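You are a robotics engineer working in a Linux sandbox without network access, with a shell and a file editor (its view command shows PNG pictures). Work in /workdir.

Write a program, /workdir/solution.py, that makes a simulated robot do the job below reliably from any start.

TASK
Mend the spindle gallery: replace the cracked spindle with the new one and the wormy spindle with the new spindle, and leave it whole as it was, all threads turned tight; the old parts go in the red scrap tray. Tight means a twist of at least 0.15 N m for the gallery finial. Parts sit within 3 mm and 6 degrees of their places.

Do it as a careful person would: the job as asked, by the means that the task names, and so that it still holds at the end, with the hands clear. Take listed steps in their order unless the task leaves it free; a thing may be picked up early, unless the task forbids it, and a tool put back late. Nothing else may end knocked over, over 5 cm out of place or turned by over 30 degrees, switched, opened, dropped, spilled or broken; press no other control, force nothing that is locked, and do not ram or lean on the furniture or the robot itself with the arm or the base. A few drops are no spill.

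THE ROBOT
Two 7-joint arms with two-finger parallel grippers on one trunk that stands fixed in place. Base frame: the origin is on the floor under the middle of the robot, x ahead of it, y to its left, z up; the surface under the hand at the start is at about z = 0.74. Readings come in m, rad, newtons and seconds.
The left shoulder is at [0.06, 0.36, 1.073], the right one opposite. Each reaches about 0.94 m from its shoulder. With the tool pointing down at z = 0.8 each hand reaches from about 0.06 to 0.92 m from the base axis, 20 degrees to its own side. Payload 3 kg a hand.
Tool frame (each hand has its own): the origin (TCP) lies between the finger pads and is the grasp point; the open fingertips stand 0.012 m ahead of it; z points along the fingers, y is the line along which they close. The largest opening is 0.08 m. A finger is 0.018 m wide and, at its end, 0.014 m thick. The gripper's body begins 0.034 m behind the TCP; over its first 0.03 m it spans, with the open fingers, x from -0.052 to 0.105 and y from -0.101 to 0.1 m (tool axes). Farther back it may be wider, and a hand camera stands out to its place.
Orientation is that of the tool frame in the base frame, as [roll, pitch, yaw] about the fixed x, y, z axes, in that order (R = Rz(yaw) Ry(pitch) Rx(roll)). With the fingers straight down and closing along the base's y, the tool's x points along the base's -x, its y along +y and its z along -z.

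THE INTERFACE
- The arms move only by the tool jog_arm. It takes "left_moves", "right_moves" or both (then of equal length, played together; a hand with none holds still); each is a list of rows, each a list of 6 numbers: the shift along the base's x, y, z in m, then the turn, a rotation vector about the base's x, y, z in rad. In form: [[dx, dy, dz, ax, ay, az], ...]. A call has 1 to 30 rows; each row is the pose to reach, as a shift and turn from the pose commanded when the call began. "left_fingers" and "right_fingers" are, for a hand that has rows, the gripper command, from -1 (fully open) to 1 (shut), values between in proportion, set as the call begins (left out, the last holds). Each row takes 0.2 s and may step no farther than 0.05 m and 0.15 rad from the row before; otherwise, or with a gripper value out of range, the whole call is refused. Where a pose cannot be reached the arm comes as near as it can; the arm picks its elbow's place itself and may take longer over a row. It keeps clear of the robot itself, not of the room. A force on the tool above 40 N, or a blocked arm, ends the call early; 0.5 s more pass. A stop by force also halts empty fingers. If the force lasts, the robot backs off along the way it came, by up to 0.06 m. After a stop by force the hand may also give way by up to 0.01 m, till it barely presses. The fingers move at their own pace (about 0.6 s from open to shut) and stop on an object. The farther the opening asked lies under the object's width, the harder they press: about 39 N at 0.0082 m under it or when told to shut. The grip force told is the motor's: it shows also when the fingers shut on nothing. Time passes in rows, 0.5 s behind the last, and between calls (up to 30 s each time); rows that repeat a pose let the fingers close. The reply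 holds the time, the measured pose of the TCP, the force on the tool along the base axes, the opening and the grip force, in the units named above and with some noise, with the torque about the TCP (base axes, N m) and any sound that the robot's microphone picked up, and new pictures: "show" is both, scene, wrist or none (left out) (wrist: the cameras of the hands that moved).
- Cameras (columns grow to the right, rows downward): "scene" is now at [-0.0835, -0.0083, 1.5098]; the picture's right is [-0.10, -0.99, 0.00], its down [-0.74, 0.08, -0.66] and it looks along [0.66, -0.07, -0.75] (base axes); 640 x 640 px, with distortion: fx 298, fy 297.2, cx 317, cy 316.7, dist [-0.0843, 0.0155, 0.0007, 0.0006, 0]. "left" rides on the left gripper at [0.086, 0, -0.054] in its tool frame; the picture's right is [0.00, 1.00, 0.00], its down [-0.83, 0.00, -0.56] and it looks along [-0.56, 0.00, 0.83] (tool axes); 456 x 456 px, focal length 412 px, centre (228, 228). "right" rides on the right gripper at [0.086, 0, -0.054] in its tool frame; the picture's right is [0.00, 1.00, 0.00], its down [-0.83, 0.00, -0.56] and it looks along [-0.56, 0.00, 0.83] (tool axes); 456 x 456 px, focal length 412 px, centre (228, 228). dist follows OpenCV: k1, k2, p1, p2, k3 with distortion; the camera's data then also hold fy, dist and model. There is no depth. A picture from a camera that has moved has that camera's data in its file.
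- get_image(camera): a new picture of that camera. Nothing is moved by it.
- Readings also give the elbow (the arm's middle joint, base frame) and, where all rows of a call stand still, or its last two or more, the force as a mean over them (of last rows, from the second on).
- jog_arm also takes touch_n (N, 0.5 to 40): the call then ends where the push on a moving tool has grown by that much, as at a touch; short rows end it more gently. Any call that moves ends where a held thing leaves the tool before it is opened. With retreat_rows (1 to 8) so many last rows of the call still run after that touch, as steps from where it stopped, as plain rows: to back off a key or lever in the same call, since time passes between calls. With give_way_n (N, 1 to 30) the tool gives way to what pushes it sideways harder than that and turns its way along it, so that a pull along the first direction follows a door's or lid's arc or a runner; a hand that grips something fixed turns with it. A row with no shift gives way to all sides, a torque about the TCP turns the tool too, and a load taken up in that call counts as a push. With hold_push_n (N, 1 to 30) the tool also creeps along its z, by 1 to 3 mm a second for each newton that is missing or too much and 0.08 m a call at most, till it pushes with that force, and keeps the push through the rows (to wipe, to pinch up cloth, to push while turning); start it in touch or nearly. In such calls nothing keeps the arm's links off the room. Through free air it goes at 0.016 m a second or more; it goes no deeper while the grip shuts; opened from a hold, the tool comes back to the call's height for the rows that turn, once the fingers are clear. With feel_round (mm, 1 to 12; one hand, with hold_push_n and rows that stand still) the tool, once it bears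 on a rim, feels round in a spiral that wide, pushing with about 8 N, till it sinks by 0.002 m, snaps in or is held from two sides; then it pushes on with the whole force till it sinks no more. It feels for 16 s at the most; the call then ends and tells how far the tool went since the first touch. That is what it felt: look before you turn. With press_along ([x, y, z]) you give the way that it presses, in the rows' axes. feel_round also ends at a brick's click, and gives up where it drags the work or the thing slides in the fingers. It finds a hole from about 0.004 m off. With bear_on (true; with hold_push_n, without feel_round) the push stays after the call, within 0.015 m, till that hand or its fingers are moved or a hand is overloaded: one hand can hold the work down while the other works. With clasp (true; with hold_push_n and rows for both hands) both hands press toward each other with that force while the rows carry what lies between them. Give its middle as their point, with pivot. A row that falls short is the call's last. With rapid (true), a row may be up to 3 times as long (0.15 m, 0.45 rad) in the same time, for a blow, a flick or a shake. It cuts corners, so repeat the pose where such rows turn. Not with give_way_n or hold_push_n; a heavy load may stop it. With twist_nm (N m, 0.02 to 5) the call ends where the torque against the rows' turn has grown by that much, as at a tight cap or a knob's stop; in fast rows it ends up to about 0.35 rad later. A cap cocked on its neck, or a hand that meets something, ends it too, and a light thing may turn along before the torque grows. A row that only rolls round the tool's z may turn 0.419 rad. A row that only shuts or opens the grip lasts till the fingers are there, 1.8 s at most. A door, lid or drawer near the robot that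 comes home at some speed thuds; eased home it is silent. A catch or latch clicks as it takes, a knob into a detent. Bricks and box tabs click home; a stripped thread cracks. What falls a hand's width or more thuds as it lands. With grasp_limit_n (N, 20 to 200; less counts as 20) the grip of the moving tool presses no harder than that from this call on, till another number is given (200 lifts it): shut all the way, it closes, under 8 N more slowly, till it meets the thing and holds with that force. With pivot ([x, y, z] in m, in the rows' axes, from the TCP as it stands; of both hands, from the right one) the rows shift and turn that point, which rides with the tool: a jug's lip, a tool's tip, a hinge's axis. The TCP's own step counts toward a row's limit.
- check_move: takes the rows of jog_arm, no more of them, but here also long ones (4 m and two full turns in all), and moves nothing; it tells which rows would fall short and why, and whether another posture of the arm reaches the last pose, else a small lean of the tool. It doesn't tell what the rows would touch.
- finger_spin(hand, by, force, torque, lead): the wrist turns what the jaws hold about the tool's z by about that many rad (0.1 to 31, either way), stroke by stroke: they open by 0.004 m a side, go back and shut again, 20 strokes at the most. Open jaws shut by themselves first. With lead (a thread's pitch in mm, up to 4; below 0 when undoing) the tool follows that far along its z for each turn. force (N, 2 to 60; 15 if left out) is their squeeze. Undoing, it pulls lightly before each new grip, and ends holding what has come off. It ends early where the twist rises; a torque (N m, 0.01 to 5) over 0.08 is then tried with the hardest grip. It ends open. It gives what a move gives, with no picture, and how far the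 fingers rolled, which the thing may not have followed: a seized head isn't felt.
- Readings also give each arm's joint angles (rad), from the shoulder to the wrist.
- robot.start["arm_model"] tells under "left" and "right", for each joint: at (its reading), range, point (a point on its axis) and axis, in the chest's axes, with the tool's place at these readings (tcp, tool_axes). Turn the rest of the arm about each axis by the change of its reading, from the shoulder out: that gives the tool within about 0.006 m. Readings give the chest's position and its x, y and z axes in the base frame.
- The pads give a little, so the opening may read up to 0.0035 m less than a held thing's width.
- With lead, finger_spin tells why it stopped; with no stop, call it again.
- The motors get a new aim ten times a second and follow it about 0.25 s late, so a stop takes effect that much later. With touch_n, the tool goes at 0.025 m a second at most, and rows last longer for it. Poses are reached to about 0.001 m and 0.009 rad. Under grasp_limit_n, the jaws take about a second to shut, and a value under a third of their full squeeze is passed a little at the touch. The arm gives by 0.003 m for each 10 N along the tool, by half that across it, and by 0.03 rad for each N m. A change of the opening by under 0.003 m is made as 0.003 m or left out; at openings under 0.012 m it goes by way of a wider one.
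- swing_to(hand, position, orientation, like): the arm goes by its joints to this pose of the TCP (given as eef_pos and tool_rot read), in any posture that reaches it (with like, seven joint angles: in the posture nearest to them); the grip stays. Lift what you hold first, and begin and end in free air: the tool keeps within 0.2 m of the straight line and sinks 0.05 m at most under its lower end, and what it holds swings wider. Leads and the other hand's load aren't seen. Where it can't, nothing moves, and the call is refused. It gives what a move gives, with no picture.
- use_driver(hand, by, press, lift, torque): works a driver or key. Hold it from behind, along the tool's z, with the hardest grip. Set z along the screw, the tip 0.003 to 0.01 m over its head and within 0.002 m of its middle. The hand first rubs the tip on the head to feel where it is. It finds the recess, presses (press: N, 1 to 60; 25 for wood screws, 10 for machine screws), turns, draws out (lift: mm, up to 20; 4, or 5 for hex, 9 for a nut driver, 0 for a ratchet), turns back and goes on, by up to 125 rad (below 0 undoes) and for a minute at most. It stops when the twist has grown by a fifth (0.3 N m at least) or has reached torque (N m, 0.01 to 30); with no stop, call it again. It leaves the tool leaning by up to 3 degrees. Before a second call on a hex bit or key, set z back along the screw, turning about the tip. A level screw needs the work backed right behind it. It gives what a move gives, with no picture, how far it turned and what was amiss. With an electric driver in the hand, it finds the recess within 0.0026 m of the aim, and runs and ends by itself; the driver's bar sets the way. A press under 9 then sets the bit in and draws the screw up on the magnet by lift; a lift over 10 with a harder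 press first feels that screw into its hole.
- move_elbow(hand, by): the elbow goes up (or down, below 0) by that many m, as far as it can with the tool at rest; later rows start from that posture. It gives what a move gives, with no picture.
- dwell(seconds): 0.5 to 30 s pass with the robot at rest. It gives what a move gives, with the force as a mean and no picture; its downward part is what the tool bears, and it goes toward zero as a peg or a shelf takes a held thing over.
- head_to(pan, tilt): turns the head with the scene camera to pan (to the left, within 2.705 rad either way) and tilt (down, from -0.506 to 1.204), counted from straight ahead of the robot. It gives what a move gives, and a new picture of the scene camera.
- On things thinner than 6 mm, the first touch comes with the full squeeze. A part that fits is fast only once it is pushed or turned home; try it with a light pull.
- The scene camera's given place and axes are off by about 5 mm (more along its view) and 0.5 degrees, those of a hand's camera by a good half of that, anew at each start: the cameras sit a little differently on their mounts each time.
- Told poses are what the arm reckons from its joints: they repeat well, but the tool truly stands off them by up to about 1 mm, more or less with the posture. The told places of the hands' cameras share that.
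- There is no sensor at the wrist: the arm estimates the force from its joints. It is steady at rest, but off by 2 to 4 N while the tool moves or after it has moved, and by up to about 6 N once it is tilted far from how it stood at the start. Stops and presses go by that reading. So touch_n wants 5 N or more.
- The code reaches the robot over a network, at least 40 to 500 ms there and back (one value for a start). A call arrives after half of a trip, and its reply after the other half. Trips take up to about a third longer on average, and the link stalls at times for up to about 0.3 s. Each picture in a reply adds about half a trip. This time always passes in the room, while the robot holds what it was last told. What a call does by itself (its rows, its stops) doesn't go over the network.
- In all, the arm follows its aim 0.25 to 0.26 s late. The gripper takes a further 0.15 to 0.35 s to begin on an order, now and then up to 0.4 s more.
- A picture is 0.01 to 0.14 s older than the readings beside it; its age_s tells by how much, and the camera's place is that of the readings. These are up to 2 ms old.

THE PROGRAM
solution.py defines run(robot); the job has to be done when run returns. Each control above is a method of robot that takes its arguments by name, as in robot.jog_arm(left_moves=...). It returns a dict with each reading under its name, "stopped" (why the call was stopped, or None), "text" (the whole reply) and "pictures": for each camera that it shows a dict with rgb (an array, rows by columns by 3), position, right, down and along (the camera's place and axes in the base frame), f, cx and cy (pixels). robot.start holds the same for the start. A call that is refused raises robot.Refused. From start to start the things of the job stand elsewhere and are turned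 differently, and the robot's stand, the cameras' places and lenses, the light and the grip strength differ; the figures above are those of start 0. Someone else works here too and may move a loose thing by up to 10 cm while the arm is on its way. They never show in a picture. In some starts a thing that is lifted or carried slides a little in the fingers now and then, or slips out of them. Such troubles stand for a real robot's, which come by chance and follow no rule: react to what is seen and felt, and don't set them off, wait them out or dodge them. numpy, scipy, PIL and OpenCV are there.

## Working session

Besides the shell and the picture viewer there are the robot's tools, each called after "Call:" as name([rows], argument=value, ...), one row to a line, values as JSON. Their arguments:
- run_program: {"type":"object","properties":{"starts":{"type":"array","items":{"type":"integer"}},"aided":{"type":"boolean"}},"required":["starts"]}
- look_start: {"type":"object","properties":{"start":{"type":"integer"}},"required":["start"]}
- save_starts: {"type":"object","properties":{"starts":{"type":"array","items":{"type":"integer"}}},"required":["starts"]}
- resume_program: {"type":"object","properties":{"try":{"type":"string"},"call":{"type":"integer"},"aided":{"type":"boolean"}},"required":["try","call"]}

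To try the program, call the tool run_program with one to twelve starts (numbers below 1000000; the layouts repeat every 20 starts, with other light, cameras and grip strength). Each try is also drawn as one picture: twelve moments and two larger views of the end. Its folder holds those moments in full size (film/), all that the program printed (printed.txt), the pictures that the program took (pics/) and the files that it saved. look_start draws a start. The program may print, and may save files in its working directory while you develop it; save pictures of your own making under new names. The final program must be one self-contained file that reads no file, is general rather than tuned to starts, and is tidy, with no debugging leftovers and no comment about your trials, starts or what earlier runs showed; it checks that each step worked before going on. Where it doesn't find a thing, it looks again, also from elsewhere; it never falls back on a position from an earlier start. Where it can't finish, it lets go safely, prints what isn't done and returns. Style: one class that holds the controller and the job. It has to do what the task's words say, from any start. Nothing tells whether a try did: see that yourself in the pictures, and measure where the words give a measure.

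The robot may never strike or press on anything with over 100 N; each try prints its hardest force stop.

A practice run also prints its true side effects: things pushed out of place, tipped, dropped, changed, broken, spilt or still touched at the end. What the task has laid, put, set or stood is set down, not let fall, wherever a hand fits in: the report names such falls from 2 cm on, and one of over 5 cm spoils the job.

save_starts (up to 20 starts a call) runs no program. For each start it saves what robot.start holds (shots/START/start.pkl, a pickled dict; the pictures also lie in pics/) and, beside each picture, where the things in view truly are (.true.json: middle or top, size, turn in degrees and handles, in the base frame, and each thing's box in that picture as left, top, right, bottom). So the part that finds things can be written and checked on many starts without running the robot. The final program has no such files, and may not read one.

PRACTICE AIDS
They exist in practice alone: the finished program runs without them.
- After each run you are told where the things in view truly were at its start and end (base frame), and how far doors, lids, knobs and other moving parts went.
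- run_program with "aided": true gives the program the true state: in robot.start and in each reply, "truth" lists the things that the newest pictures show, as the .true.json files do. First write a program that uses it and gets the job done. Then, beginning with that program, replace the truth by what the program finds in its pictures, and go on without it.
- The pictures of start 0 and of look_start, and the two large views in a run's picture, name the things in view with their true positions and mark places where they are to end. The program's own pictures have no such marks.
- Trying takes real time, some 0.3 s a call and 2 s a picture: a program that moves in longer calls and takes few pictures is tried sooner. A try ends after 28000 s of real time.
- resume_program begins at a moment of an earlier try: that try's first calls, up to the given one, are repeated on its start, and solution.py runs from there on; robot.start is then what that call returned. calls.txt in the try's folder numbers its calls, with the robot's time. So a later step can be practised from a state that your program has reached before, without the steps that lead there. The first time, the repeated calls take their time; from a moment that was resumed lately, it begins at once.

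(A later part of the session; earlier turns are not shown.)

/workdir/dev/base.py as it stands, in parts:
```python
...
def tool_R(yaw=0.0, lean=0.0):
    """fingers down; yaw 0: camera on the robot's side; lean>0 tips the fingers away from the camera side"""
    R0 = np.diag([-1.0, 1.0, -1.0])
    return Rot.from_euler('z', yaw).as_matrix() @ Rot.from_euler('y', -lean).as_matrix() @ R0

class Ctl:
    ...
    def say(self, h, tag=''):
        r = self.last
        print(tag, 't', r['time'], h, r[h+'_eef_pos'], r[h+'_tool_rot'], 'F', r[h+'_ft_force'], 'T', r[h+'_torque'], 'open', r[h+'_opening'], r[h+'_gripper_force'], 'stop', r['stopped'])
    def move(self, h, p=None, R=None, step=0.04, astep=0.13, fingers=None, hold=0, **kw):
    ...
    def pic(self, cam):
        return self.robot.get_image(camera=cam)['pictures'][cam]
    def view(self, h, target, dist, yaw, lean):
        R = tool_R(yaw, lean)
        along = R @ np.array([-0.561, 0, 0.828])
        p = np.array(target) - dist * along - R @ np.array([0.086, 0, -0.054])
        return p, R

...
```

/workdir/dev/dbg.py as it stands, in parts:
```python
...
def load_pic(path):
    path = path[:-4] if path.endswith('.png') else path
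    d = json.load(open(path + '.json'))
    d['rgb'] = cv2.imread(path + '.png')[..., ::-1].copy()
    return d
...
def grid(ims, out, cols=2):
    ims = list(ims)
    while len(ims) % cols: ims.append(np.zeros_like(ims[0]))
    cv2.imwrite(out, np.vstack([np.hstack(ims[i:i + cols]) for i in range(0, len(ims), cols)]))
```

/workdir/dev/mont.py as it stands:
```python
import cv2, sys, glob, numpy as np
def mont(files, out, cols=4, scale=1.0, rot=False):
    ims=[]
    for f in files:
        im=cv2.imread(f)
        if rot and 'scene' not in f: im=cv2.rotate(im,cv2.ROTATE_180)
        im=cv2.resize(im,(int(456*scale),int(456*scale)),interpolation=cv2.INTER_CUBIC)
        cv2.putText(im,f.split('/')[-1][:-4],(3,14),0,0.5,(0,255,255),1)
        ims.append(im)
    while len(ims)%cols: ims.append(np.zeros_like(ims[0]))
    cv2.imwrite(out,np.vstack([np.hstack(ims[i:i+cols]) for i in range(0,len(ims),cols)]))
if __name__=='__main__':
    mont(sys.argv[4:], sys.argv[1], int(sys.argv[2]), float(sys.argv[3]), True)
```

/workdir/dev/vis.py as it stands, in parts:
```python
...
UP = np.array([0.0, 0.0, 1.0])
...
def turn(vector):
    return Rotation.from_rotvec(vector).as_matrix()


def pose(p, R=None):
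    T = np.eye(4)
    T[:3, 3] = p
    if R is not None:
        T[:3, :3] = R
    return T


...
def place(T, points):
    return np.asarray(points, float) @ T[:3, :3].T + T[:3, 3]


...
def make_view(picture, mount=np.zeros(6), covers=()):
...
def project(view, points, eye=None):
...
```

```bash
cd /workdir && cat dev/t1.py dev/t2.py dev/t3.py; ls pics; cat shots/0/pics/*scene*.true.json | head -120; ls shots/0 shots/0/pics
```

```text
exec(open('dev/geo.py').read())
files = sorted(glob.glob('runs/002_start0/pics/*right.png'))[1:]
views = [make_view(load_pic(f)) for f in files]
def rail(p):
    return [box((p['w'],p['l']),(124-p['t'],124))] + [bore(r,124,(0,k*y)) for y,r in ((p['a'],p['r']),(p['b'],p['r']),(p['c'],p['rc'])) for k in (-1,1)] + [lathe([(124,13),(136,13),(154,6)], traced=False), box((44,340),(0,22),traced=False)]
P=dict(w=34,l=340,t=14,a=52,b=102,c=152,r=5,rc=5)
T = pose([0.67,-0.005,0.752])
use=[views[i] for i in (0,1,2,3,4,5,6,9)]
mount=np.zeros(6)
for it in range(3):
    f = fit(use, rail(P), T, [0.003,0.003,0.003,0.001,0.001,0.01], mount=mount, reaches=(10,10,8,6,4,3,2,2)); mount=f.mount
    print(f.T[:3,3], Rotation.from_matrix(f.T[:3,:3]).as_rotvec(), f.support, f.count, f.mount)
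    P=fit_geo([(v,f.T) for v in use], rail, P, list(P))
for v in views: v.eye=nudge(v.told,mount)
def base(p):
    s=[box((p['bw'],p['bl']),(p['b0'],p['b1']))]
    for y in (-p['c'],0,p['c']):
        s+=[box((p['lw'],p['lw']),(p['b1'],p['l1']),(0,y)), box((p['uw'],p['uw']),(p['u0'],110),(0,y)),
            lathe([(p['l1'],p['r0']),(p['z1'],p['r1']),(p['z2'],p['r2']),(p['z3'],p['r3']),(p['u0'],p['r4'])],(0,y))]
    s+=[box((34,340),(110,124),traced=False)]
    s+=[lathe([(22,9),(110,9)],(0,y),traced=False) for y in (-102,-52,52,102)]
    s+=[box((p['kw'],p['kl']),(p['b0'],p['k1']),(i*p['kx'],j*p['ky'])) for i in (-1,1) for j in (-1,1)]
    s+=[box((p['dw'],p['dl']),(-12,p['b0']))]
    return s
B=dict(bw=44,bl=340,b0=0,b1=22,c=152,lw=28,l1=44,uw=28,u0=90,r0=11,z1=49,r1=8,z2=63,r2=13,z3=86,r3=8,r4=9,kw=12,kl=36,k1=14,kx=29,ky=166,dw=100,dl=380)
B=fit_geo([(v,f.T) for v in use+[views[7],views[8]]], base, B, list(B), reaches=(8,8,6,6,4,4,3,3,2,2), sig=3)
grid([overlay(V,views[i],[(base(B),f.T)]) for i in (0,1,2,3)],'pics/z.png')
exec(open('dev/geo.py').read())
mount=np.array([-0.004,-0.0009,0.0024,-0.0036,0.0004,0.0023])
L=lambda f: make_view(load_pic(f), mount)
a=L('runs/002_start0/pics/032_right'); b=L('runs/002_start0/pics/035_right'); c=L('runs/002_start0/pics/009_right'); d=L('runs/002_start0/pics/013_right'); e=L('runs/002_start0/pics/017_right')
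def sp(p):
    return [lathe([(-11,2.8),(-9.8,4),(0,4),(0,p['r0']),(p['z1'],p['r0']),(p['z2'],p['r2']),(p['z3'],p['r3']),(p['z4'],p['r4']),(p['z5'],p['r5']),(p['z6'],p['r6']),(p['z6b'],p['r6b']),(p['z7'],p['r7']),(p['z8'],p['r8']),(p['z9'],p['r9']),(p['z10'],p['r10']),(p['z11'],p['r10']),(p['z11'],p['rp']),(p['z12'],p['rp']),(p['z13'],p['r13'])]),
       box((44,44),(-22,0),traced=False)]
P=dict(r0=9,z1=7,z2=10.5,r2=6,z3=14,r3=7.5,z4=19,r4=5.5,z5=30,r5=9.7,z6=40,r6=10.4,z6b=55,r6b=8.3,z7=67,r7=6,z8=72,r8=7.8,z9=77,r9=5.5,z10=80,r10=9,z11=88,rp=4,z12=96,z13=98,r13=2)
items=[([a,b],pose([0.515,0.125,0.764])),([a,b],pose([0.515,0.185,0.764])),([c],pose([0.6697,-0.1079,0.774])),([d,e],pose([0.6697,0.0461,0.774]))]
G=pose([0.6697,-0.0059,0.7521])
for v in (c,d,e): v.covers=[([box((34,340),(110,124))],G)]
for it in range(3):
    pairs=[]
    for vs,T in items:
        f=fit(vs,sp(P),T,[0.001,0.001,0.0003,0.003,0.003,1e-6],reaches=(4,3,2,2)); print(f.T[:3,3],f.support)
        pairs+=[(v,f.T) for v in vs]
    P=fit_geo(pairs,sp,P,list(P),reaches=(3,3,2,2),sig=1.5)
def fin(p):
    return [lathe([(0,p['r0']),(p['z1'],p['r0']),(p['z2'],p['r2']),(p['z3'],p['r3']),(p['z4'],p['r4']),(30,p['r5'])])]
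F=dict(r0=13,z1=10,z2=14,r2=6,z3=19,r3=8.5,z4=27,r4=6,r5=0.5)
fv=[e,L('runs/002_start0/pics/020_right'),L('runs/002_start0/pics/028_right'),L('runs/002_start0/pics/039_right'),L('runs/003_start0/pics/003_right')]
for v in fv: v.covers=[]
for it in range(2):
    f=fit(fv,fin(F),pose([0.6697,-0.0059,0.876]),[0.001,0.001,0.0003,0.003,0.003,1e-6],reaches=(4,3,2,2)); print(f.T[:3,3],f.support)
    F=fit_geo([(v,f.T) for v in fv],fin,F,list(F),reaches=(4,3,2,2),sig=1.5)
def crop(v,items,x,y,w=200,s=4): 
    return overlay(V,v,items,s)[y*s:(y+w)*s,x*s:(x+w)*s]
grid([crop(a,[(sp(P),T) for v,T in pairs if v is a],125,120),crop(b,[(sp(P),T) for v,T in pairs if v is b],110,130),crop(e,[(fin(F),f.T)],165,165,100,8),crop(fv[4],[(fin(F),f.T)],165,165,100,8)],'pics/z.png')
exec(open('dev/geo.py').read())
SP=[(-11,2.8),(-9.8,4),(0,4),(0,9.45),(7.8,9.45),(10.4,6.1),(15.2,8.1),(19.8,6.1),(32.1,10.45),(41.6,10.5),(65.8,5.85),(71.2,8.15),(76,6),(79.3,9.5),(87.6,9.5),(87.6,4.05),(96.2,4.05),(98.5,2.1)]
def base(p, sp=(-102,-52,52,102)):
    s=[box((44,340),(0,22))]
    for y in (-152,0,152):
        s+=[box((25.2,25.2),(22,44),(0,y)), box((p['uw'],p['uw']),(90.6,p['top']),(0,y)),
            lathe([(44,11),(48.6,7.85),(62.2,12.2),(84,7.85),(90.6,11)],(0,y))]
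    s+=[lathe([(p['top'],p['rp']),(p['z1'],p['rp']),(p['z2'],p['r2'])],(0,y)) for y in (-152,152)]
    s+=[lathe([(p['top'],p['rs']),(p['s1'],p['rs']),(p['s2'],p['r3'])])]
    s+=[lathe(SP,(0,y),22,traced=False) for y in sp]
    s+=[bore(p['rb'],22,(0,y)) for y in (-102,-52,52,102) if y not in sp]
    s+=[box((14,33),(0,16.5),(i*30,j*168),traced=False) for i in (-1,1) for j in (-1,1)]
    return s
P=dict(uw=25.2,top=110,rp=4,z1=120,z2=122,r2=2.2,rs=3,s1=129,s2=130,r3=2,rb=4.6)
vs=[make_view(load_pic('runs/004_start0/pics/%03d_left'%i)) for i in (51,54,58,61)]
T=pose([0.669,-0.0057,0.752]); mount=np.zeros(6)
for it in range(2):
    f=fit(vs,base(P),T,[0.001,0.001,0.001,0.001,0.001,0.005],mount=mount,reaches=(12,10,8,6,4,3,2,2)); mount=f.mount
    print(f.T[:3,3], Rotation.from_matrix(f.T[:3,:3]).as_rotvec(), f.support, f.count, f.mount)
    P=fit_geo([(v,f.T) for v in vs],base,P,list(P)[:-1])
v2=[make_view(load_pic('runs/005_start0/pics/%03d_left'%i),mount) for i in (90,91)]
b2=lambda p: base(p,(-102,-52,52))
prs=[]
for v in v2:
    g=fit([v],b2(P),f.T,[0.002,0.002,0.001,0.001,0.001,0.005]); print(g.T[:3,3],g.support); prs.append((v,g.T))
P=fit_geo(prs,b2,P,['rb'])
ims=[overlay(V,vs[1],[(base(P),f.T)]),overlay(V,v2[0],[(b2(P),prs[0][1])])]
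# in-hand
def sp(p): return [lathe([(p['f0'],p['r0']),(p['f1'],p['rp']),(0,p['rp'])]+SP[3:])]
Q=dict(f0=-11,r0=2.8,f1=-9.8,rp=4)
def fingers(v,w):
    cam=pose([0.086,0,-0.054],np.array([[0,1,0],[-0.8276,0,-0.5613],[-0.5613,0,0.8276]]).T)
    return ([box((19,16),(-30,12.5),(0,k*(w/2+7.5))) for k in (-1,1)], v.told@inverse(cam))
for i,p0,w in ((76,[0.669,0.097,0.81],18.9),(105,[0.668,0.097,0.793],17.6),(102,[0.515,0.126,0.899],17.6)):
    v=make_view(load_pic('runs/005_start0/pics/%03d_left'%i),mount); v.covers=[fingers(v,w)]
    for d in ([0,0,0],[0.002,0,0],[0,0,0.003],[-0.002,0.001,-0.002]):
        g=fit([v],sp(Q),pose(np.array(p0)+d),[0.003,0.001,0.003,0.02,0.05,1e-6]); print(i,g.T[:3,3],g.T[:3,2],g.support)
    if i==76: Q=fit_geo([(v,g.T)],sp,Q,list(Q))
    if i!=102: ims.append(overlay(V,v,[(sp(Q),g.T)]))
grid(ims,'pics/z.png')
mount=np.array([-0.004,-0.0009,0.0024,-0.0036,0.0004,0.0023])
L=lambda f: make_view(load_pic(f), mount)
st=lambda p:[box((p['w'],p['l']),(p['z0'],p['z1']))]+[lathe(SP,(0,y),24,traced=False) for y in (-30,30)]
fit_geo([(L('runs/002_start0/pics/%03d_right'%i),pose([0.515,0.1541,0.74])) for i in (32,35,39,6)],st,dict(w=50,l=120,z0=0,z1=24),['w','l','z0','z1'],reaches=(8,6,4,3,2))
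rl=lambda p:[bore(p['r'],124,(0,0)),lathe([(110,3),(130,3)],traced=False)]
v=L('runs/004_start0/pics/048_right')
g=fit([v],[box((34,340),(-7,7)),bore(5,7,(0,-52)),bore(4,7,(0,0))],pose([0.6684,-0.006,0.9535]),[0.002,0.002,0.002,0.02,0.02,0.02]);print(g.T,g.support)
fit_geo([(v,g.T)],lambda p:[bore(p['r'],7,(0,0))],dict(r=4),['r'])
all_scene.png
m.png
s0.png
z.png
{"time_s": 0.0, "things": [{"name": "spindle", "centre": [0.515, 0.185, 0.808], "size": [0.021, 0.021, 0.109], "yaw": -90.0, "tilt": 0, "foot_top_z": [0.753, 0.862], "box": [230, 312, 242, 336]}, {"name": "spindle", "centre": [0.67, 0.047, 0.818], "size": [0.021, 0.021, 0.109], "yaw": -90.0, "tilt": 0, "foot_top_z": [0.763, 0.872], "box": [277, 273, 284, 297]}, {"name": "spindle", "centre": [0.515, 0.125, 0.808], "size": [0.021, 0.021, 0.109], "yaw": -90.0, "tilt": 0, "foot_top_z": [0.753, 0.862], "box": [250, 311, 260, 334]}, {"name": "spindle", "centre": [0.67, -0.107, 0.818], "size": [0.021, 0.021, 0.109], "yaw": -90.0, "tilt": 0, "foot_top_z": [0.763, 0.872], "box": [322, 270, 328, 294]}, {"name": "top rail", "centre": [0.67, -0.005, 0.869], "size": [0.34, 0.034, 0.014], "yaw": -90.0, "tilt": 0, "foot_top_z": [0.862, 0.876], "box": [242, 265, 346, 281]}, {"name": "gallery finial", "centre": [0.67, -0.005, 0.891], "size": [0.026, 0.026, 0.03], "yaw": -90.0, "tilt": 0, "foot_top_z": [0.876, 0.906], "box": [290, 264, 299, 274]}, {"name": "cracked spindle", "centre": [0.67, 0.097, 0.818], "size": [0.021, 0.021, 0.109], "yaw": -90.0, "tilt": 0, "foot_top_z": [0.763, 0.872], "box": [262, 279, 269, 297]}, {"name": "wormy spindle", "centre": [0.67, -0.057, 0.818], "size": [0.021, 0.021, 0.109], "yaw": -90.0, "tilt": 0, "foot_top_z": [0.763, 0.872], "box": [308, 271, 313, 295]}, {"name": "scrap tray", "top": [0.497,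 -0.109, 0.744], "size": [0.184, 0.129], "yaw": -90.0}, {"name": "spindle gallery leaflet", "centre": [0.837, -0.047, 0.873], "size": [0.42, 0.193, 0.265], "yaw": -93.0, "tilt": 0, "foot_top_z": [0.74, 1.005], "box": [242, 201, 363, 288]}, {"name": "gallery base", "centre": [0.67, -0.005, 0.817], "size": [0.34, 0.044, 0.13], "yaw": -90.0, "tilt": 0, "foot_top_z": [0.752, 0.882], "box": [245, 268, 345, 305]}, {"name": "red scrap tray", "centre": [0.497, -0.109, 0.757], "size": [0.19, 0.135, 0.035], "yaw": -90.0, "tilt": 0, "foot_top_z": [0.74, 0.775], "box": [300, 312, 365, 354]}, {"name": "red tape gun", "centre": [0.614, 0.434, 0.769], "size": [0.307, 0.125, 0.058], "yaw": 10.0, "tilt": 0, "foot_top_z": [0.74, 0.798], "handles": [[0.525, 0.401, 0.769]], "box": [146, 277, 189, 352]}]}shots/0:
pics
start.pkl

shots/0/pics:
000_left.json
000_left.png
000_left.true.json
000_right.json
000_right.png
000_right.true.json
000_scene.json
000_scene.png
000_scene.true.json
```

View /workdir/start0/pics/000_scene.png

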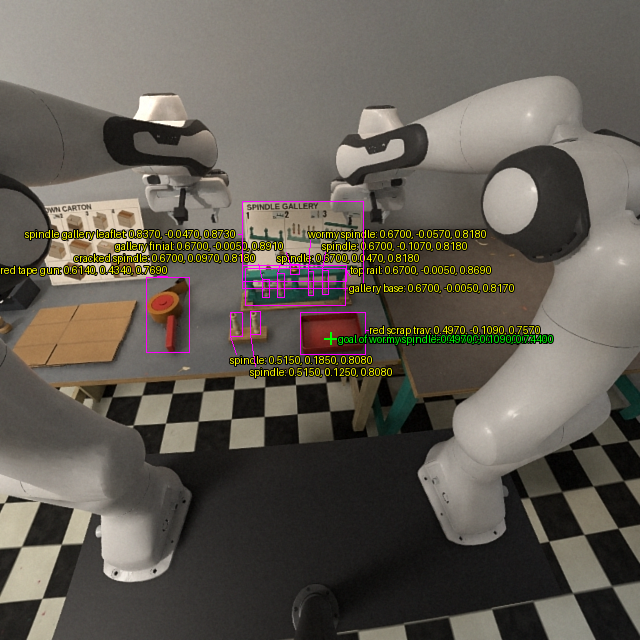

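```bash
cd /workdir && ls runs/002_start0/pics | tr '\n' ' '; python3 dev/mont.py pics/m.png 4 0.9 $(ls runs/002_start0/pics/*right.png | head -12); cat runs/002_start0/calls.txt | head -50
```

```text
000_left.json 000_left.png 000_right.json 000_right.png 000_scene.json 000_scene.png 006_right.json 006_right.png 009_right.json 009_right.png 013_right.json 013_right.png 017_right.json 017_right.png 020_right.json 020_right.png 024_right.json 024_right.png 028_right.json 028_right.png 032_right.json 032_right.png 035_right.json 035_right.png 039_right.json 039_right.png 042_scene.json 042_scene.png 1 2.1 s jog_arm
2 3.8 s jog_arm
3 4.8 s jog_arm
4 6.2 s jog_arm
5 7.3 s jog_arm
6 8.4 s jog_arm
7 10.2 s jog_arm
8 11.5 s jog_arm
9 12.8 s jog_arm
10 14.4 s jog_arm
11 15.5 s jog_arm
12 16.9 s jog_arm
13 18.0 s jog_arm
14 19.0 s jog_arm
15 20.1 s jog_arm
16 21.8 s jog_arm
17 22.8 s jog_arm
18 23.9 s jog_arm
19 25.6 s jog_arm
20 26.6 s jog_arm
21 27.7 s jog_arm
22 29.4 s jog_arm
23 30.4 s jog_arm
24 31.5 s jog_arm
25 34.6 s jog_arm
26 35.8 s jog_arm
27 37.1 s jog_arm
28 38.8 s jog_arm
29 39.8 s jog_arm
30 40.9 s jog_arm
31 44.3 s jog_arm
32 45.2 s jog_arm
33 48.8 s jog_arm
34 50.1 s head_to
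```

View /workdir/pics/m.png

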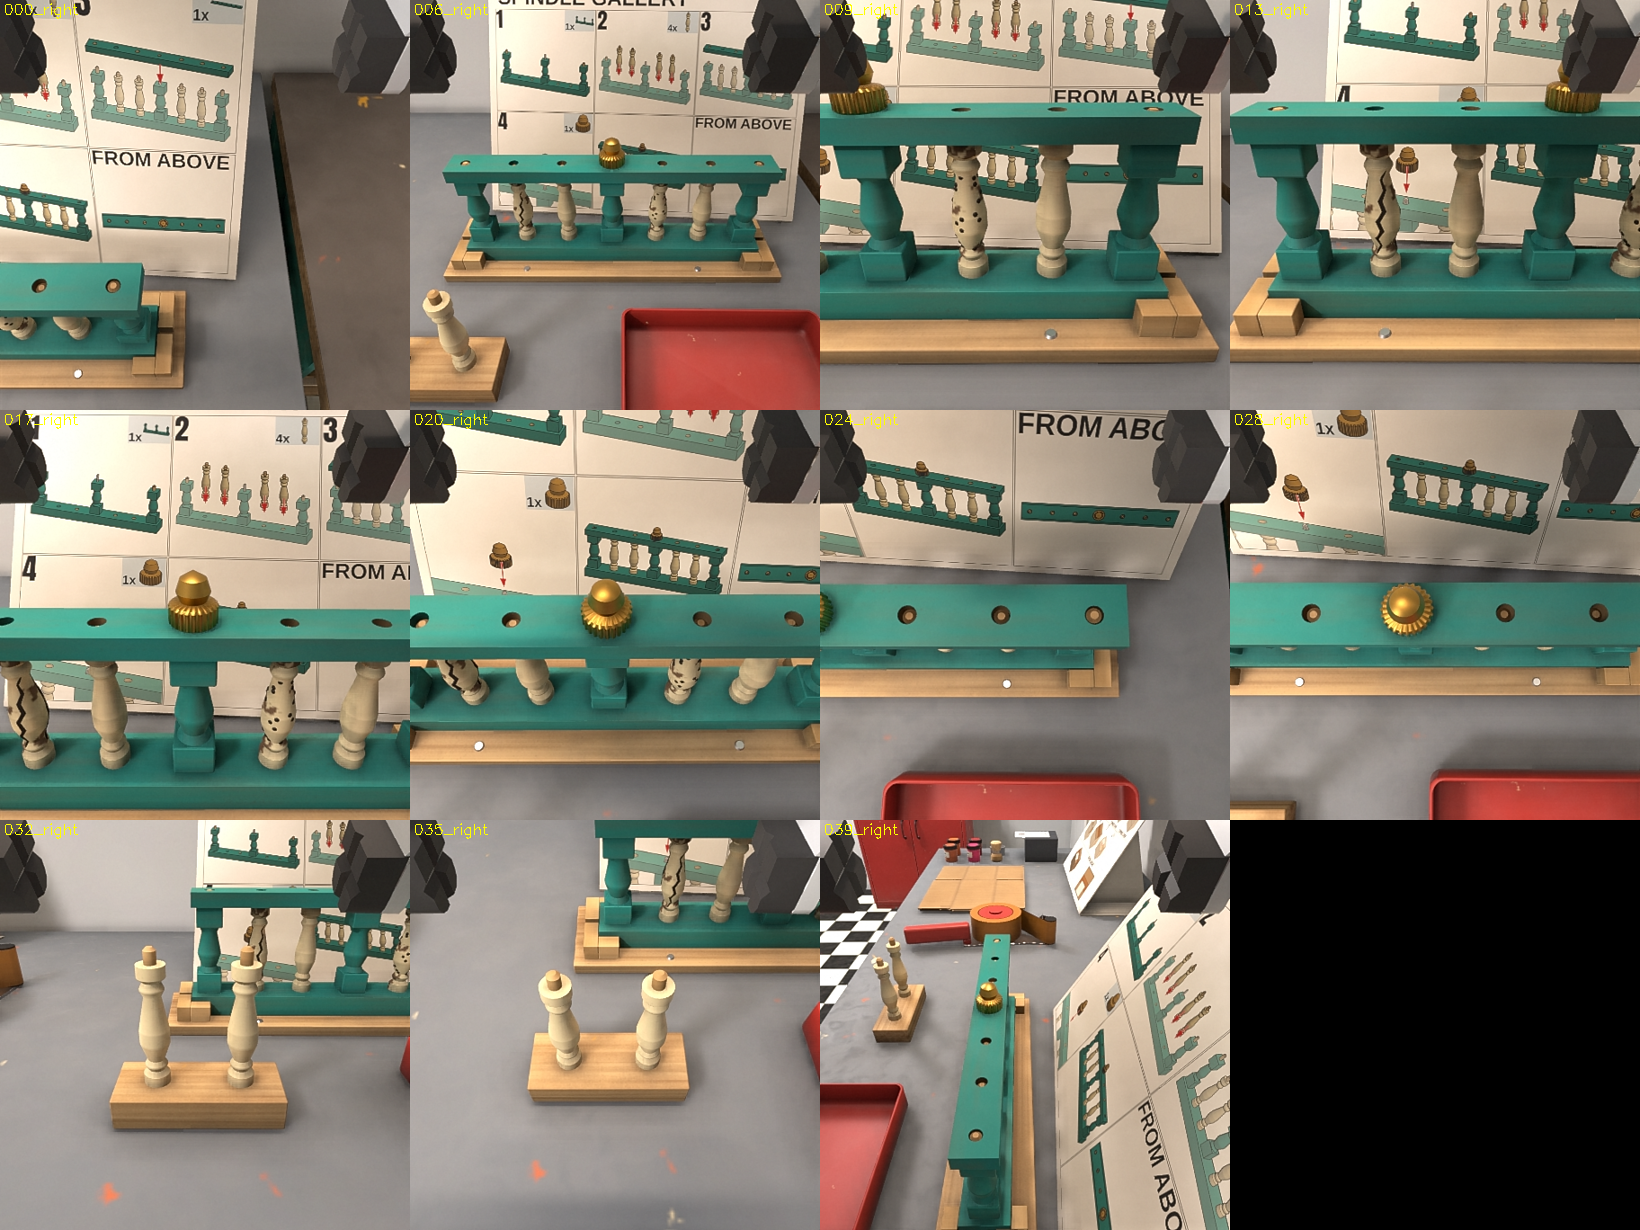

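View /workdir/pics/all_scene.png

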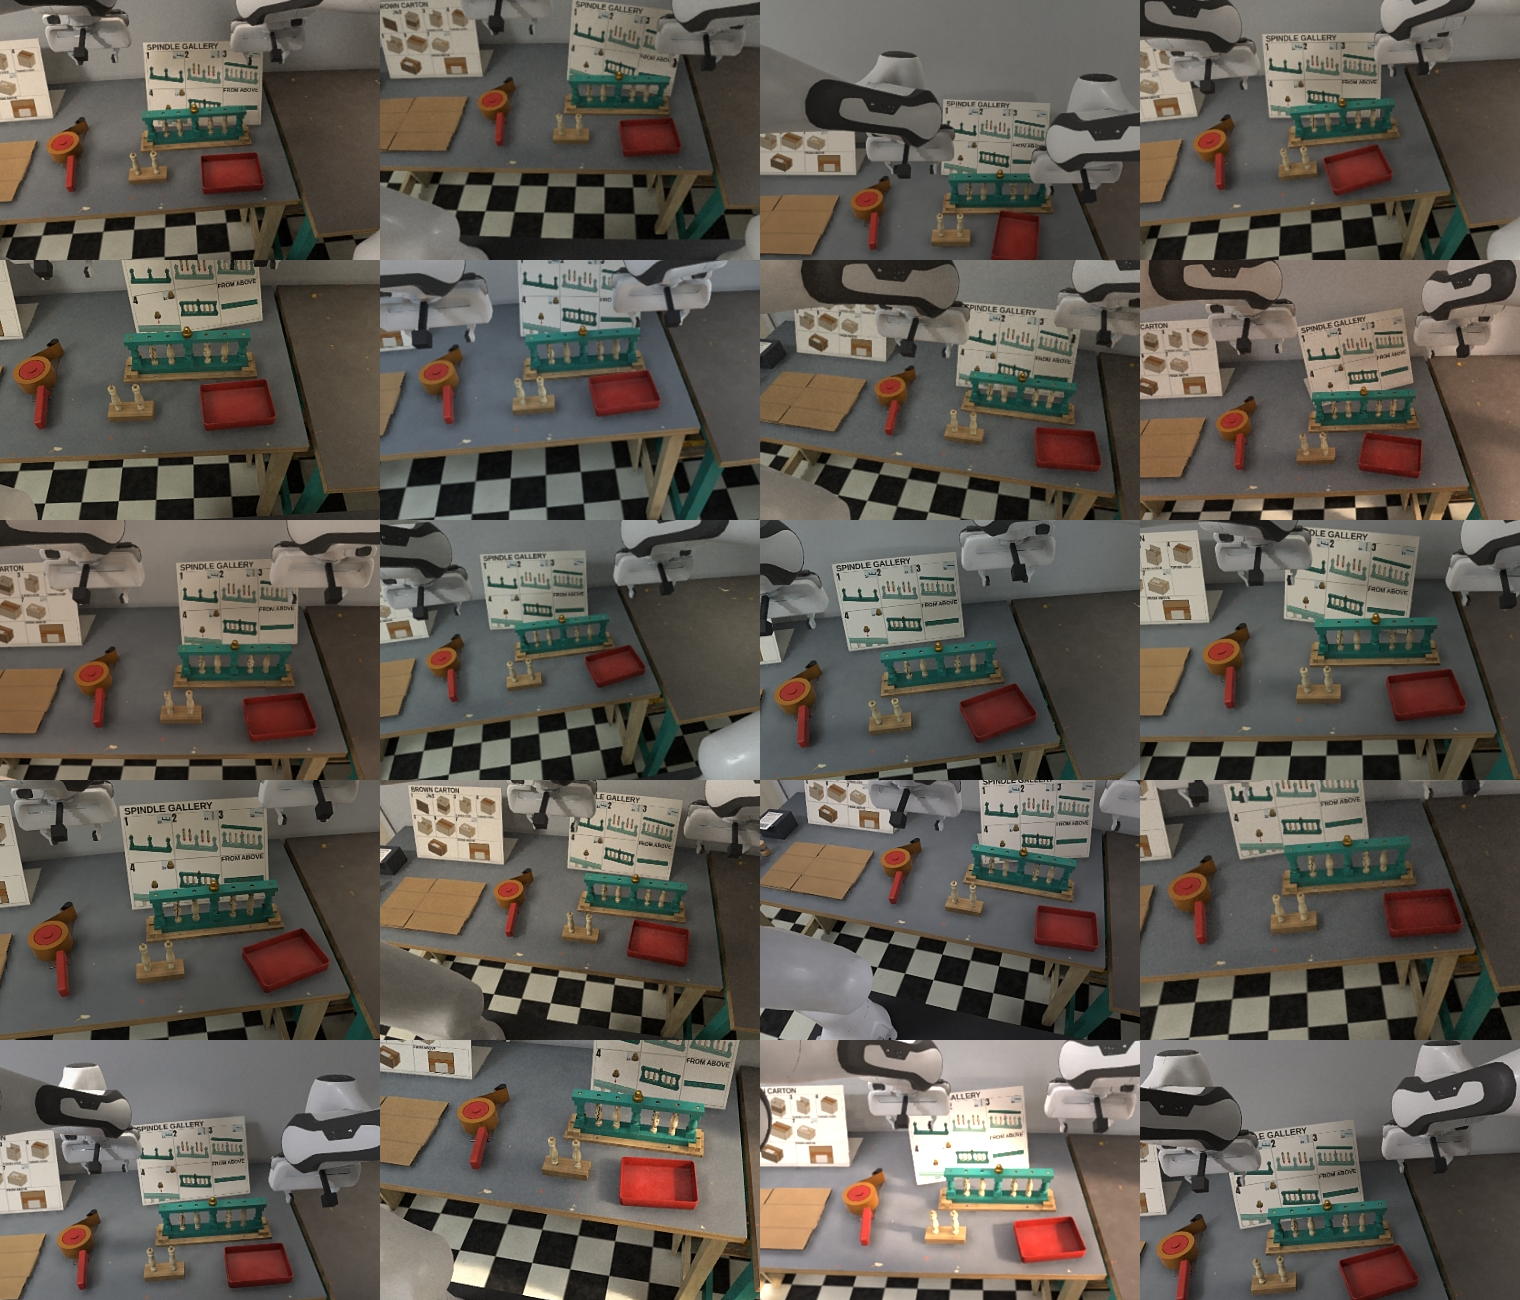

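```bash
cd /workdir && cat runs/008_start0/printed.txt | cut -c1-420 | head -40; cat dev/base.py > solution.py; cat >> solution.py <<'EOF'

def run(robot):
    c = Ctl(robot)
    c.move('right', [0.5, -0.2, 1.0], tool_R(0, 0), fingers=0.2)
    p, R = c.view('left', [0.5, -0.2, 1.07], 0.42, -np.pi/2, 0.97)
    c.move('left', [0.5, 0.3, 1.1], tool_R(-1.0, 0.5))
    c.move('left', p, R); c.say('left')
    for yaw, lean in [(0, 0), (np.pi/2, 0), (-np.pi/2 + 0.1, 0), (0, 0.7), (0, -0.5)]:
        c.move('right', [0.5, -0.2, 1.0], tool_R(yaw, lean)); c.say('right')
        c.pic('left')
        print(c.last['right_joint angles'])
    r = robot.check_move(right_moves=[[0.5, 0, 0, 0, 0, 0]])
    print(r)
    r = robot.check_move(right_moves=[[0.05, 0, 0, 0, 0, 0], [0.1, 0, -0.1, 0, 0, 0.5]])
    print(r)
    print(robot.start['arm_model'])
EOF
```

```text
spin 0.25 t 542.1 right [0.6702, -0.005, 0.8982] [3.14, -0.012, 1.557] F [0.9, -0.5, -0.9] T [0.03, 0.1, 0.07] open 0.0387 0.0 stop None
   | fingers rolled: 17.279 | strokes: 7
     gallery finial [0.67, -0.006, 0.894] -15.0 0
     gallery base [0.67, -0.006, 0.817] -90.0 0
spin 0.25 t 605.6 right [0.6698, -0.0064, 0.8958] [3.124, -0.007, 1.548] F [0.5, -0.5, -0.6] T [0.19, 0.01, 0.11] open 0.0385 0.0 stop None
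   | fingers rolled: 15.708 | strokes: 6
     gallery finial [0.67, -0.006, 0.892] 163.0 0
     gallery base [0.67, -0.006, 0.817] -90.0 0
spin 0.25 t 630.4 right [0.6703, -0.0052, 0.8953] [3.122, 0.0, 1.684] F [1.4, -0.5, -0.4] T [-0.04, 0.11, 0.08] open 0.0387 0.0 stop None
   | fingers rolled: 3.002 | strokes: 3
     gallery finial [0.67, -0.005, 0.891] -6.0 0
     gallery base [0.67, -0.005, 0.817] -90.0 0
spin 0.4 t 663.5 right [0.6704, -0.0055, 0.8952] [3.126, 0.007, 1.86] F [0.8, 0.7, -1.4] T [-0.08, 0.01, 0.1] open 0.0387 0.0 stop it turns too hard, or the strokes slip, at about 0.37 N m
   | fingers rolled: 1.553 | strokes: 4 | stopped: it turns too hard, or the strokes slip, at about 0.37 N m
     gallery finial [0.67, -0.005, 0.891] -111.0 0
     gallery base [0.67, -0.005, 0.817] -90.0 0
spin 0.6 t 688.6 right [0.6698, -0.0052, 0.8954] [3.128, 0.009, 1.998] F [2.5, -1.1, -1.4] T [0.11, 0.14, 0.02] open 0.0392 0.1 stop None
   | fingers rolled: 3.002 | strokes: 3
     gallery finial [0.67, -0.005, 0.891] -112.0 0
     gallery base [0.67, -0.005, 0.817] -90.0 0
spin 0.9 t 713.5 right [0.6699, -0.0054, 0.8954] [3.132, 0.014, 2.141] F [1.7, -2.4, -1.1] T [0.26, 0.08, 0.08] open 0.0392 0.1 stop None
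   | fingers rolled: 3.002 | strokes: 3
     gallery finial [0.67, -0.005, 0.891] -112.0 0
     gallery base [0.67, -0.005, 0.817] -90.0 0
[{'name': 'gallery finial', 'centre': [0.67, -0.005, 0.891], 'size': [0.026, 0.026, 0.03], 'yaw': -112.0, 'tilt': 0, 'foot_top_z': [0.876, 0.906]}]
```

Call:
run_program(starts=[0], aided=true)

```text
start 0: the program ran to its end; ended at 25 s after 15 calls; force stops 0; side effects: none; picture: runs/009_start0/film.png
truly, at the start (base frame, m): spindle middle [0.515, 0.185, 0.808], turned -90.0 degrees; spindle middle [0.67, 0.047, 0.818], turned -90.0 degrees; spindle middle [0.515, 0.125, 0.808], turned -90.0 degrees; spindle middle [0.67, -0.107, 0.818], turned -90.0 degrees; top rail middle [0.67, -0.005, 0.869], turned -90.0 degrees; gallery finial middle [0.67, -0.005, 0.891], turned -90.0 degrees; cracked spindle middle [0.67, 0.097, 0.818], turned -90.0 degrees; wormy spindle middle [0.67, -0.057, 0.818], turned -90.0 degrees; scrap tray top [0.497, -0.109, 0.744], turned -90.0 degrees; spindle gallery leaflet middle [0.837, -0.047, 0.873], turned -93.0 degrees; gallery base middle [0.67, -0.005, 0.817], turned -90.0 degrees; red scrap tray middle [0.497, -0.109, 0.757], turned -90.0 degrees; red tape gun middle [0.614, 0.434, 0.769], turned 10.0 degrees
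truly, at the end (base frame, m): spindle middle [0.515, 0.185, 0.808], turned -90.0 degrees; spindle middle [0.67, 0.047, 0.818], turned -90.0 degrees; spindle middle [0.515, 0.125, 0.808], turned -90.0 degrees; spindle middle [0.67, -0.107, 0.818], turned -90.0 degrees; top rail middle [0.67, -0.005, 0.869], turned -90.0 degrees; gallery finial middle [0.67, -0.005, 0.891], turned -90.0 degrees; cracked spindle middle [0.67, 0.097, 0.818], turned -90.0 degrees; wormy spindle middle [0.67, -0.057, 0.818], turned -90.0 degrees; scrap tray top [0.497, -0.109, 0.744], turned -90.0 degrees; red scrap tray middle [0.497, -0.109, 0.757], turned -90.0 degrees; gallery base middle [0.67, -0.005, 0.817], turned -90.0 degrees; spindle gallery leaflet middle [0.837, -0.047, 0.873], turned -93.0 degrees
'size': [0.026, 0.026, 0.03], 'yaw': -90.0, 'tilt': 0, 'foot_top_z': [0.876, 0.906]}, {'name': 'cracked spindle', 'centre': [0.67, 0.097, 0.818], 'size': [0.021, 0.021, 0.109], 'yaw': -90.0, 'tilt': 0, 'foot_top_z': [0.763, 0.872]}, {'name': 'wormy spindle', 'centre': [0.67, -0.057, 0.818], 'size': [0.021, 0.021, 0.109], 'yaw': -90.0, 'tilt': 0, 'foot_top_z': [0.763, 0.872]}, {'name': 'scrap tray', 'top': [0.497, -0.109, 0.744], 'size': [0.184, 0.129], 'yaw': -90.0}, {'name': 'red scrap tray', 'centre': [0.497, -0.109, 0.757], 'size': [0.19, 0.135, 0.035], 'yaw': -90.0, 'tilt': 0, 'foot_top_z': [0.74, 0.775]}, {'name': 'gallery base', 'centre': [0.67, -0.005, 0.817], 'size': [0.34, 0.044, 0.13], 'yaw': -90.0, 'tilt': 0, 'foot_top_z': [0.752, 0.882]}, {'name': 'spindle gallery leaflet', 'centre': [0.837, -0.047, 0.873], 'size': [0.42, 0.193, 0.265], 'yaw': -93.0, 'tilt': 0, 'foot_top_z': [0.74, 1.005]}], 'pictures': {}}
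{'left': {'at': [0.13579, 0.10577, 0.06685, 1.85319, -0.0075, 1.18351, 0.20543], 'range': [[-2.86234, 2.86234], [-1.72788, 1.72788], [-2.86234, 2.86234], [0.10472, 3.03687], [-2.86234, 2.86234], [-0.57596, 3.12414], [-3.64774, 2.07694]], 'point': [[0.06, 0.36, 0.0], [0.06, 0.36, 0.0], [0.0931, 0.3555, 0.3142], [0.1734, 0.3389, 0.3055], [0.5521, 0.2608, 0.2367], [0.5521, 0.2608, 0.2367], [0.6382, 0.2429, 0.1296]], 'axis': [[0.0, 0.0, -1.0], [0.1354, 0.9908, 0.0], [-0.1046, 0.0143, -0.9944], [0.2008, 0.9796, -0.007], [-0.9063, 0.1885, 0.3782], [0.2036, 0.9791, -0.0002], [0.0006, 0.0001, 1.0]], 'slides': [False, False, False, False, False, False, False], 'tcp': [0.6382, 0.2429, 0.0296], 'tool_axes': [[-1.0, -0.0004, 0.0006], [-0.0004, 1.0, -0.0001], [-0.0006, -0.0001, -1.0]]}, 'right': {'at': [0.16301, 0.2131, 0.08063, 1.81497, -0.01885, 1.11457, 0.24976], 'range': [[-2.86234, 2.86234], [-1.72788, 1.72788], [-2.86234, 2.86234], [0.10472, 3.03687], [-2.86234, 2.86234], [-0.57596, 3.12414], [-3.64774, 2.07694]], 'point': [[0.06, -0.36, 0.0], [0.06, -0.36, 0.0], [0.1259, -0.3492, 0.3089], [0.2042, -0.3296, 0.2915], [0.5737, -0.2367, 0.1963], [0.5737, -0.2367, 0.1963], [0.659, -0.2149, 0.0892]], 'axis': [[0.0, 0.0, 1.0], [-0.1623, 0.9867, 0.0], [0.2087, 0.0343, 0.9774], [-0.2395, 0.9708, 0.017], [0.8697, 0.2223, -0.4408], [-0.2476, 0.9689, 0.0001], [-0.0002, 0.0, -1.0]], 'slides': [False, False, False, False, False, False, False], 'tcp': [0.6589, -0.2149, -0.0108], 'tool_axes': [[-1.0, -0.0004, 0.0002], [-0.0004, 1.0, 0.0], [-0.0002, 0.0, -1.0]]}}
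```

```bash
cd /workdir && cut -c1-500 runs/009_start0/printed.txt | head -20; ls runs/009_start0/pics; cat > dev/t4.py <<'EOF'
exec(open('dev/geo.py').read())
fs=sorted(glob.glob('runs/009_start0/pics/*left.png'))[1:]
mount=np.array([-0.0032,-0.0055,-0.003,-0.0015,0.0038,-0.0015])
ims=[]
for f,(yaw,lean) in zip(fs,[(0, 0), (np.pi/2, 0), (-np.pi/2 + 0.1, 0), (0, 0.7), (0, -0.5)]):
    v=make_view(load_pic(f),mount)
    T=pose([0.5,-0.2,1.0], turn(UP*yaw)@turn([0,-lean,0])@np.diag([-1.,1,-1]))
    im=cv2.resize(np.clip(v.rgb*1.2,0,255).astype('uint8')[...,::-1].copy(),None,fx=2,fy=2,interpolation=cv2.INTER_CUBIC)
    for a in np.arange(-0.12,0.121,0.02):
        for z in np.arange(-0.24,0.021,0.02):
            q=[a,0,z] if abs(yaw)<0.1 else [0,a,z]
            p=(project(v,place(T,[q]))[0]+0.5)*2-0.5
            cv2.circle(im,tuple(np.round(p).astype(int)),3 if (abs(a)<1e-6 or abs(z)<1e-6 or abs(abs(a)-0.1)<1e-6 or abs(z+0.1)<1e-6) else 1,(0,0,255),-1)
    ims.append(cv2.rotate(im,cv2.ROTATE_180))
grid(ims[:2],'pics/z.png')
EOF
python3 dev/t4.py
```

```text
 t 6.3 left [0.5007, 0.1274, 1.1131] [3.138, 0.964, 1.566] F [-0.7, 0.8, 0.1] T [0.12, 0.05, 0.05] open 0.0801 0.0 stop None
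 t 7.3 right [0.5001, -0.2002, 1.0] [3.142, -0.002, 3.14] F [1.9, -0.2, -0.7] T [0.03, 0.05, -0.12] open 0.0317 0.0 stop None
[0.213, -0.143, 0.134, 2.431, 0.026, 0.855, 0.33]
 t 11.0 right [0.5, -0.1996, 0.9999] [3.138, 0.003, -1.567] F [0.6, -1.7, -1.8] T [0.25, 0.05, 0.02] open 0.0317 0.1 stop None
[0.318, -0.141, 0.03, 2.429, 0.012, 0.855, -1.234]
 t 17.1 right [0.4995, -0.2, 0.9997] [-3.14, 0.002, 1.669] F [0.0, 0.3, -2.0] T [0.04, -0.05, 0.01] open 0.0317 0.0 stop None
[0.096, -0.148, 0.251, 2.431, 0.047, 0.853, 1.785]
 t 20.9 right [0.4997, -0.2004, 1.0005] [-3.14, 0.7, -3.138] F [1.8, 0.2, 0.2] T [0.15, -0.05, 0.02] open 0.0317 0.0 stop None
[-0.267, -0.278, 0.482, 2.697, -1.288, 0.03, 1.518]
 t 24.2 right [0.5002, -0.1991, 1.0001] [-3.14, -0.501, -3.141] F [0.4, -1.3, -1.1] T [0.2, 0.02, -0.03] open 0.0317 0.1 stop None
[0.407, 0.134, -0.117, 2.047, 0.15, 1.447, 0.23]
{'stopped': None, 'text': 'right hand would fall short: row 1 (row 1: the arm is stretched; short by 0.276 m and 0.0 rad; no clear posture reaches the last pose from here)', 'right hand would fall short': 'row 1 (row 1: the arm is stretched; short by 0.276 m and 0.0 rad; no clear posture reaches the last pose from here)', 'truth': [{'name': 'spindle', 'centre': [0.515, 0.185, 0.808], 'size': [0.021, 0.021, 0.109], 'yaw': -90.0, 'tilt': 0, 'foot_top_z': [0.753, 0.862]}, {'name': 'spindle', 'centr
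{'stopped': None, 'text': 'every row is in reach', 'every row is in reach': '', 'truth': [{'name': 'spindle', 'centre': [0.515, 0.185, 0.808], 'size': [0.021, 0.021, 0.109], 'yaw': -90.0, 'tilt': 0, 'foot_top_z': [0.753, 0.862]}, {'name': 'spindle', 'centre': [0.67, 0.047, 0.818], 'size': [0.021, 0.021, 0.109], 'yaw': -90.0, 'tilt': 0, 'foot_top_z': [0.763, 0.872]}, {'name': 'spindle', 'centre': [0.515, 0.125, 0.808], 'size': [0.021, 0.021, 0.109], 'yaw': -90.0, 'tilt': 0, 'foot_top_z': [0.753, 
{'left': {'at': [0.13579, 0.10577, 0.06685, 1.85319, -0.0075, 1.18351, 0.20543], 'range': [[-2.86234, 2.86234], [-1.72788, 1.72788], [-2.86234, 2.86234], [0.10472, 3.03687], [-2.86234, 2.86234], [-0.57596, 3.12414], [-3.64774, 2.07694]], 'point': [[0.06, 0.36, 0.0], [0.06, 0.36, 0.0], [0.0931, 0.3555, 0.3142], [0.1734, 0.3389, 0.3055], [0.5521, 0.2608, 0.2367], [0.5521, 0.2608, 0.2367], [0.6382, 0.2429, 0.1296]], 'axis': [[0.0, 0.0, -1.0], [0.1354, 0.9908, 0.0], [-0.1046, 0.0143, -0.9944], [0.20
000_left.json
000_left.png
000_right.json
000_right.png
000_scene.json
000_scene.png
006_left.json
006_left.png
008_left.json
008_left.png
012_left.json
012_left.png
014_left.json
014_left.png
017_left.json
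017_left.png
```

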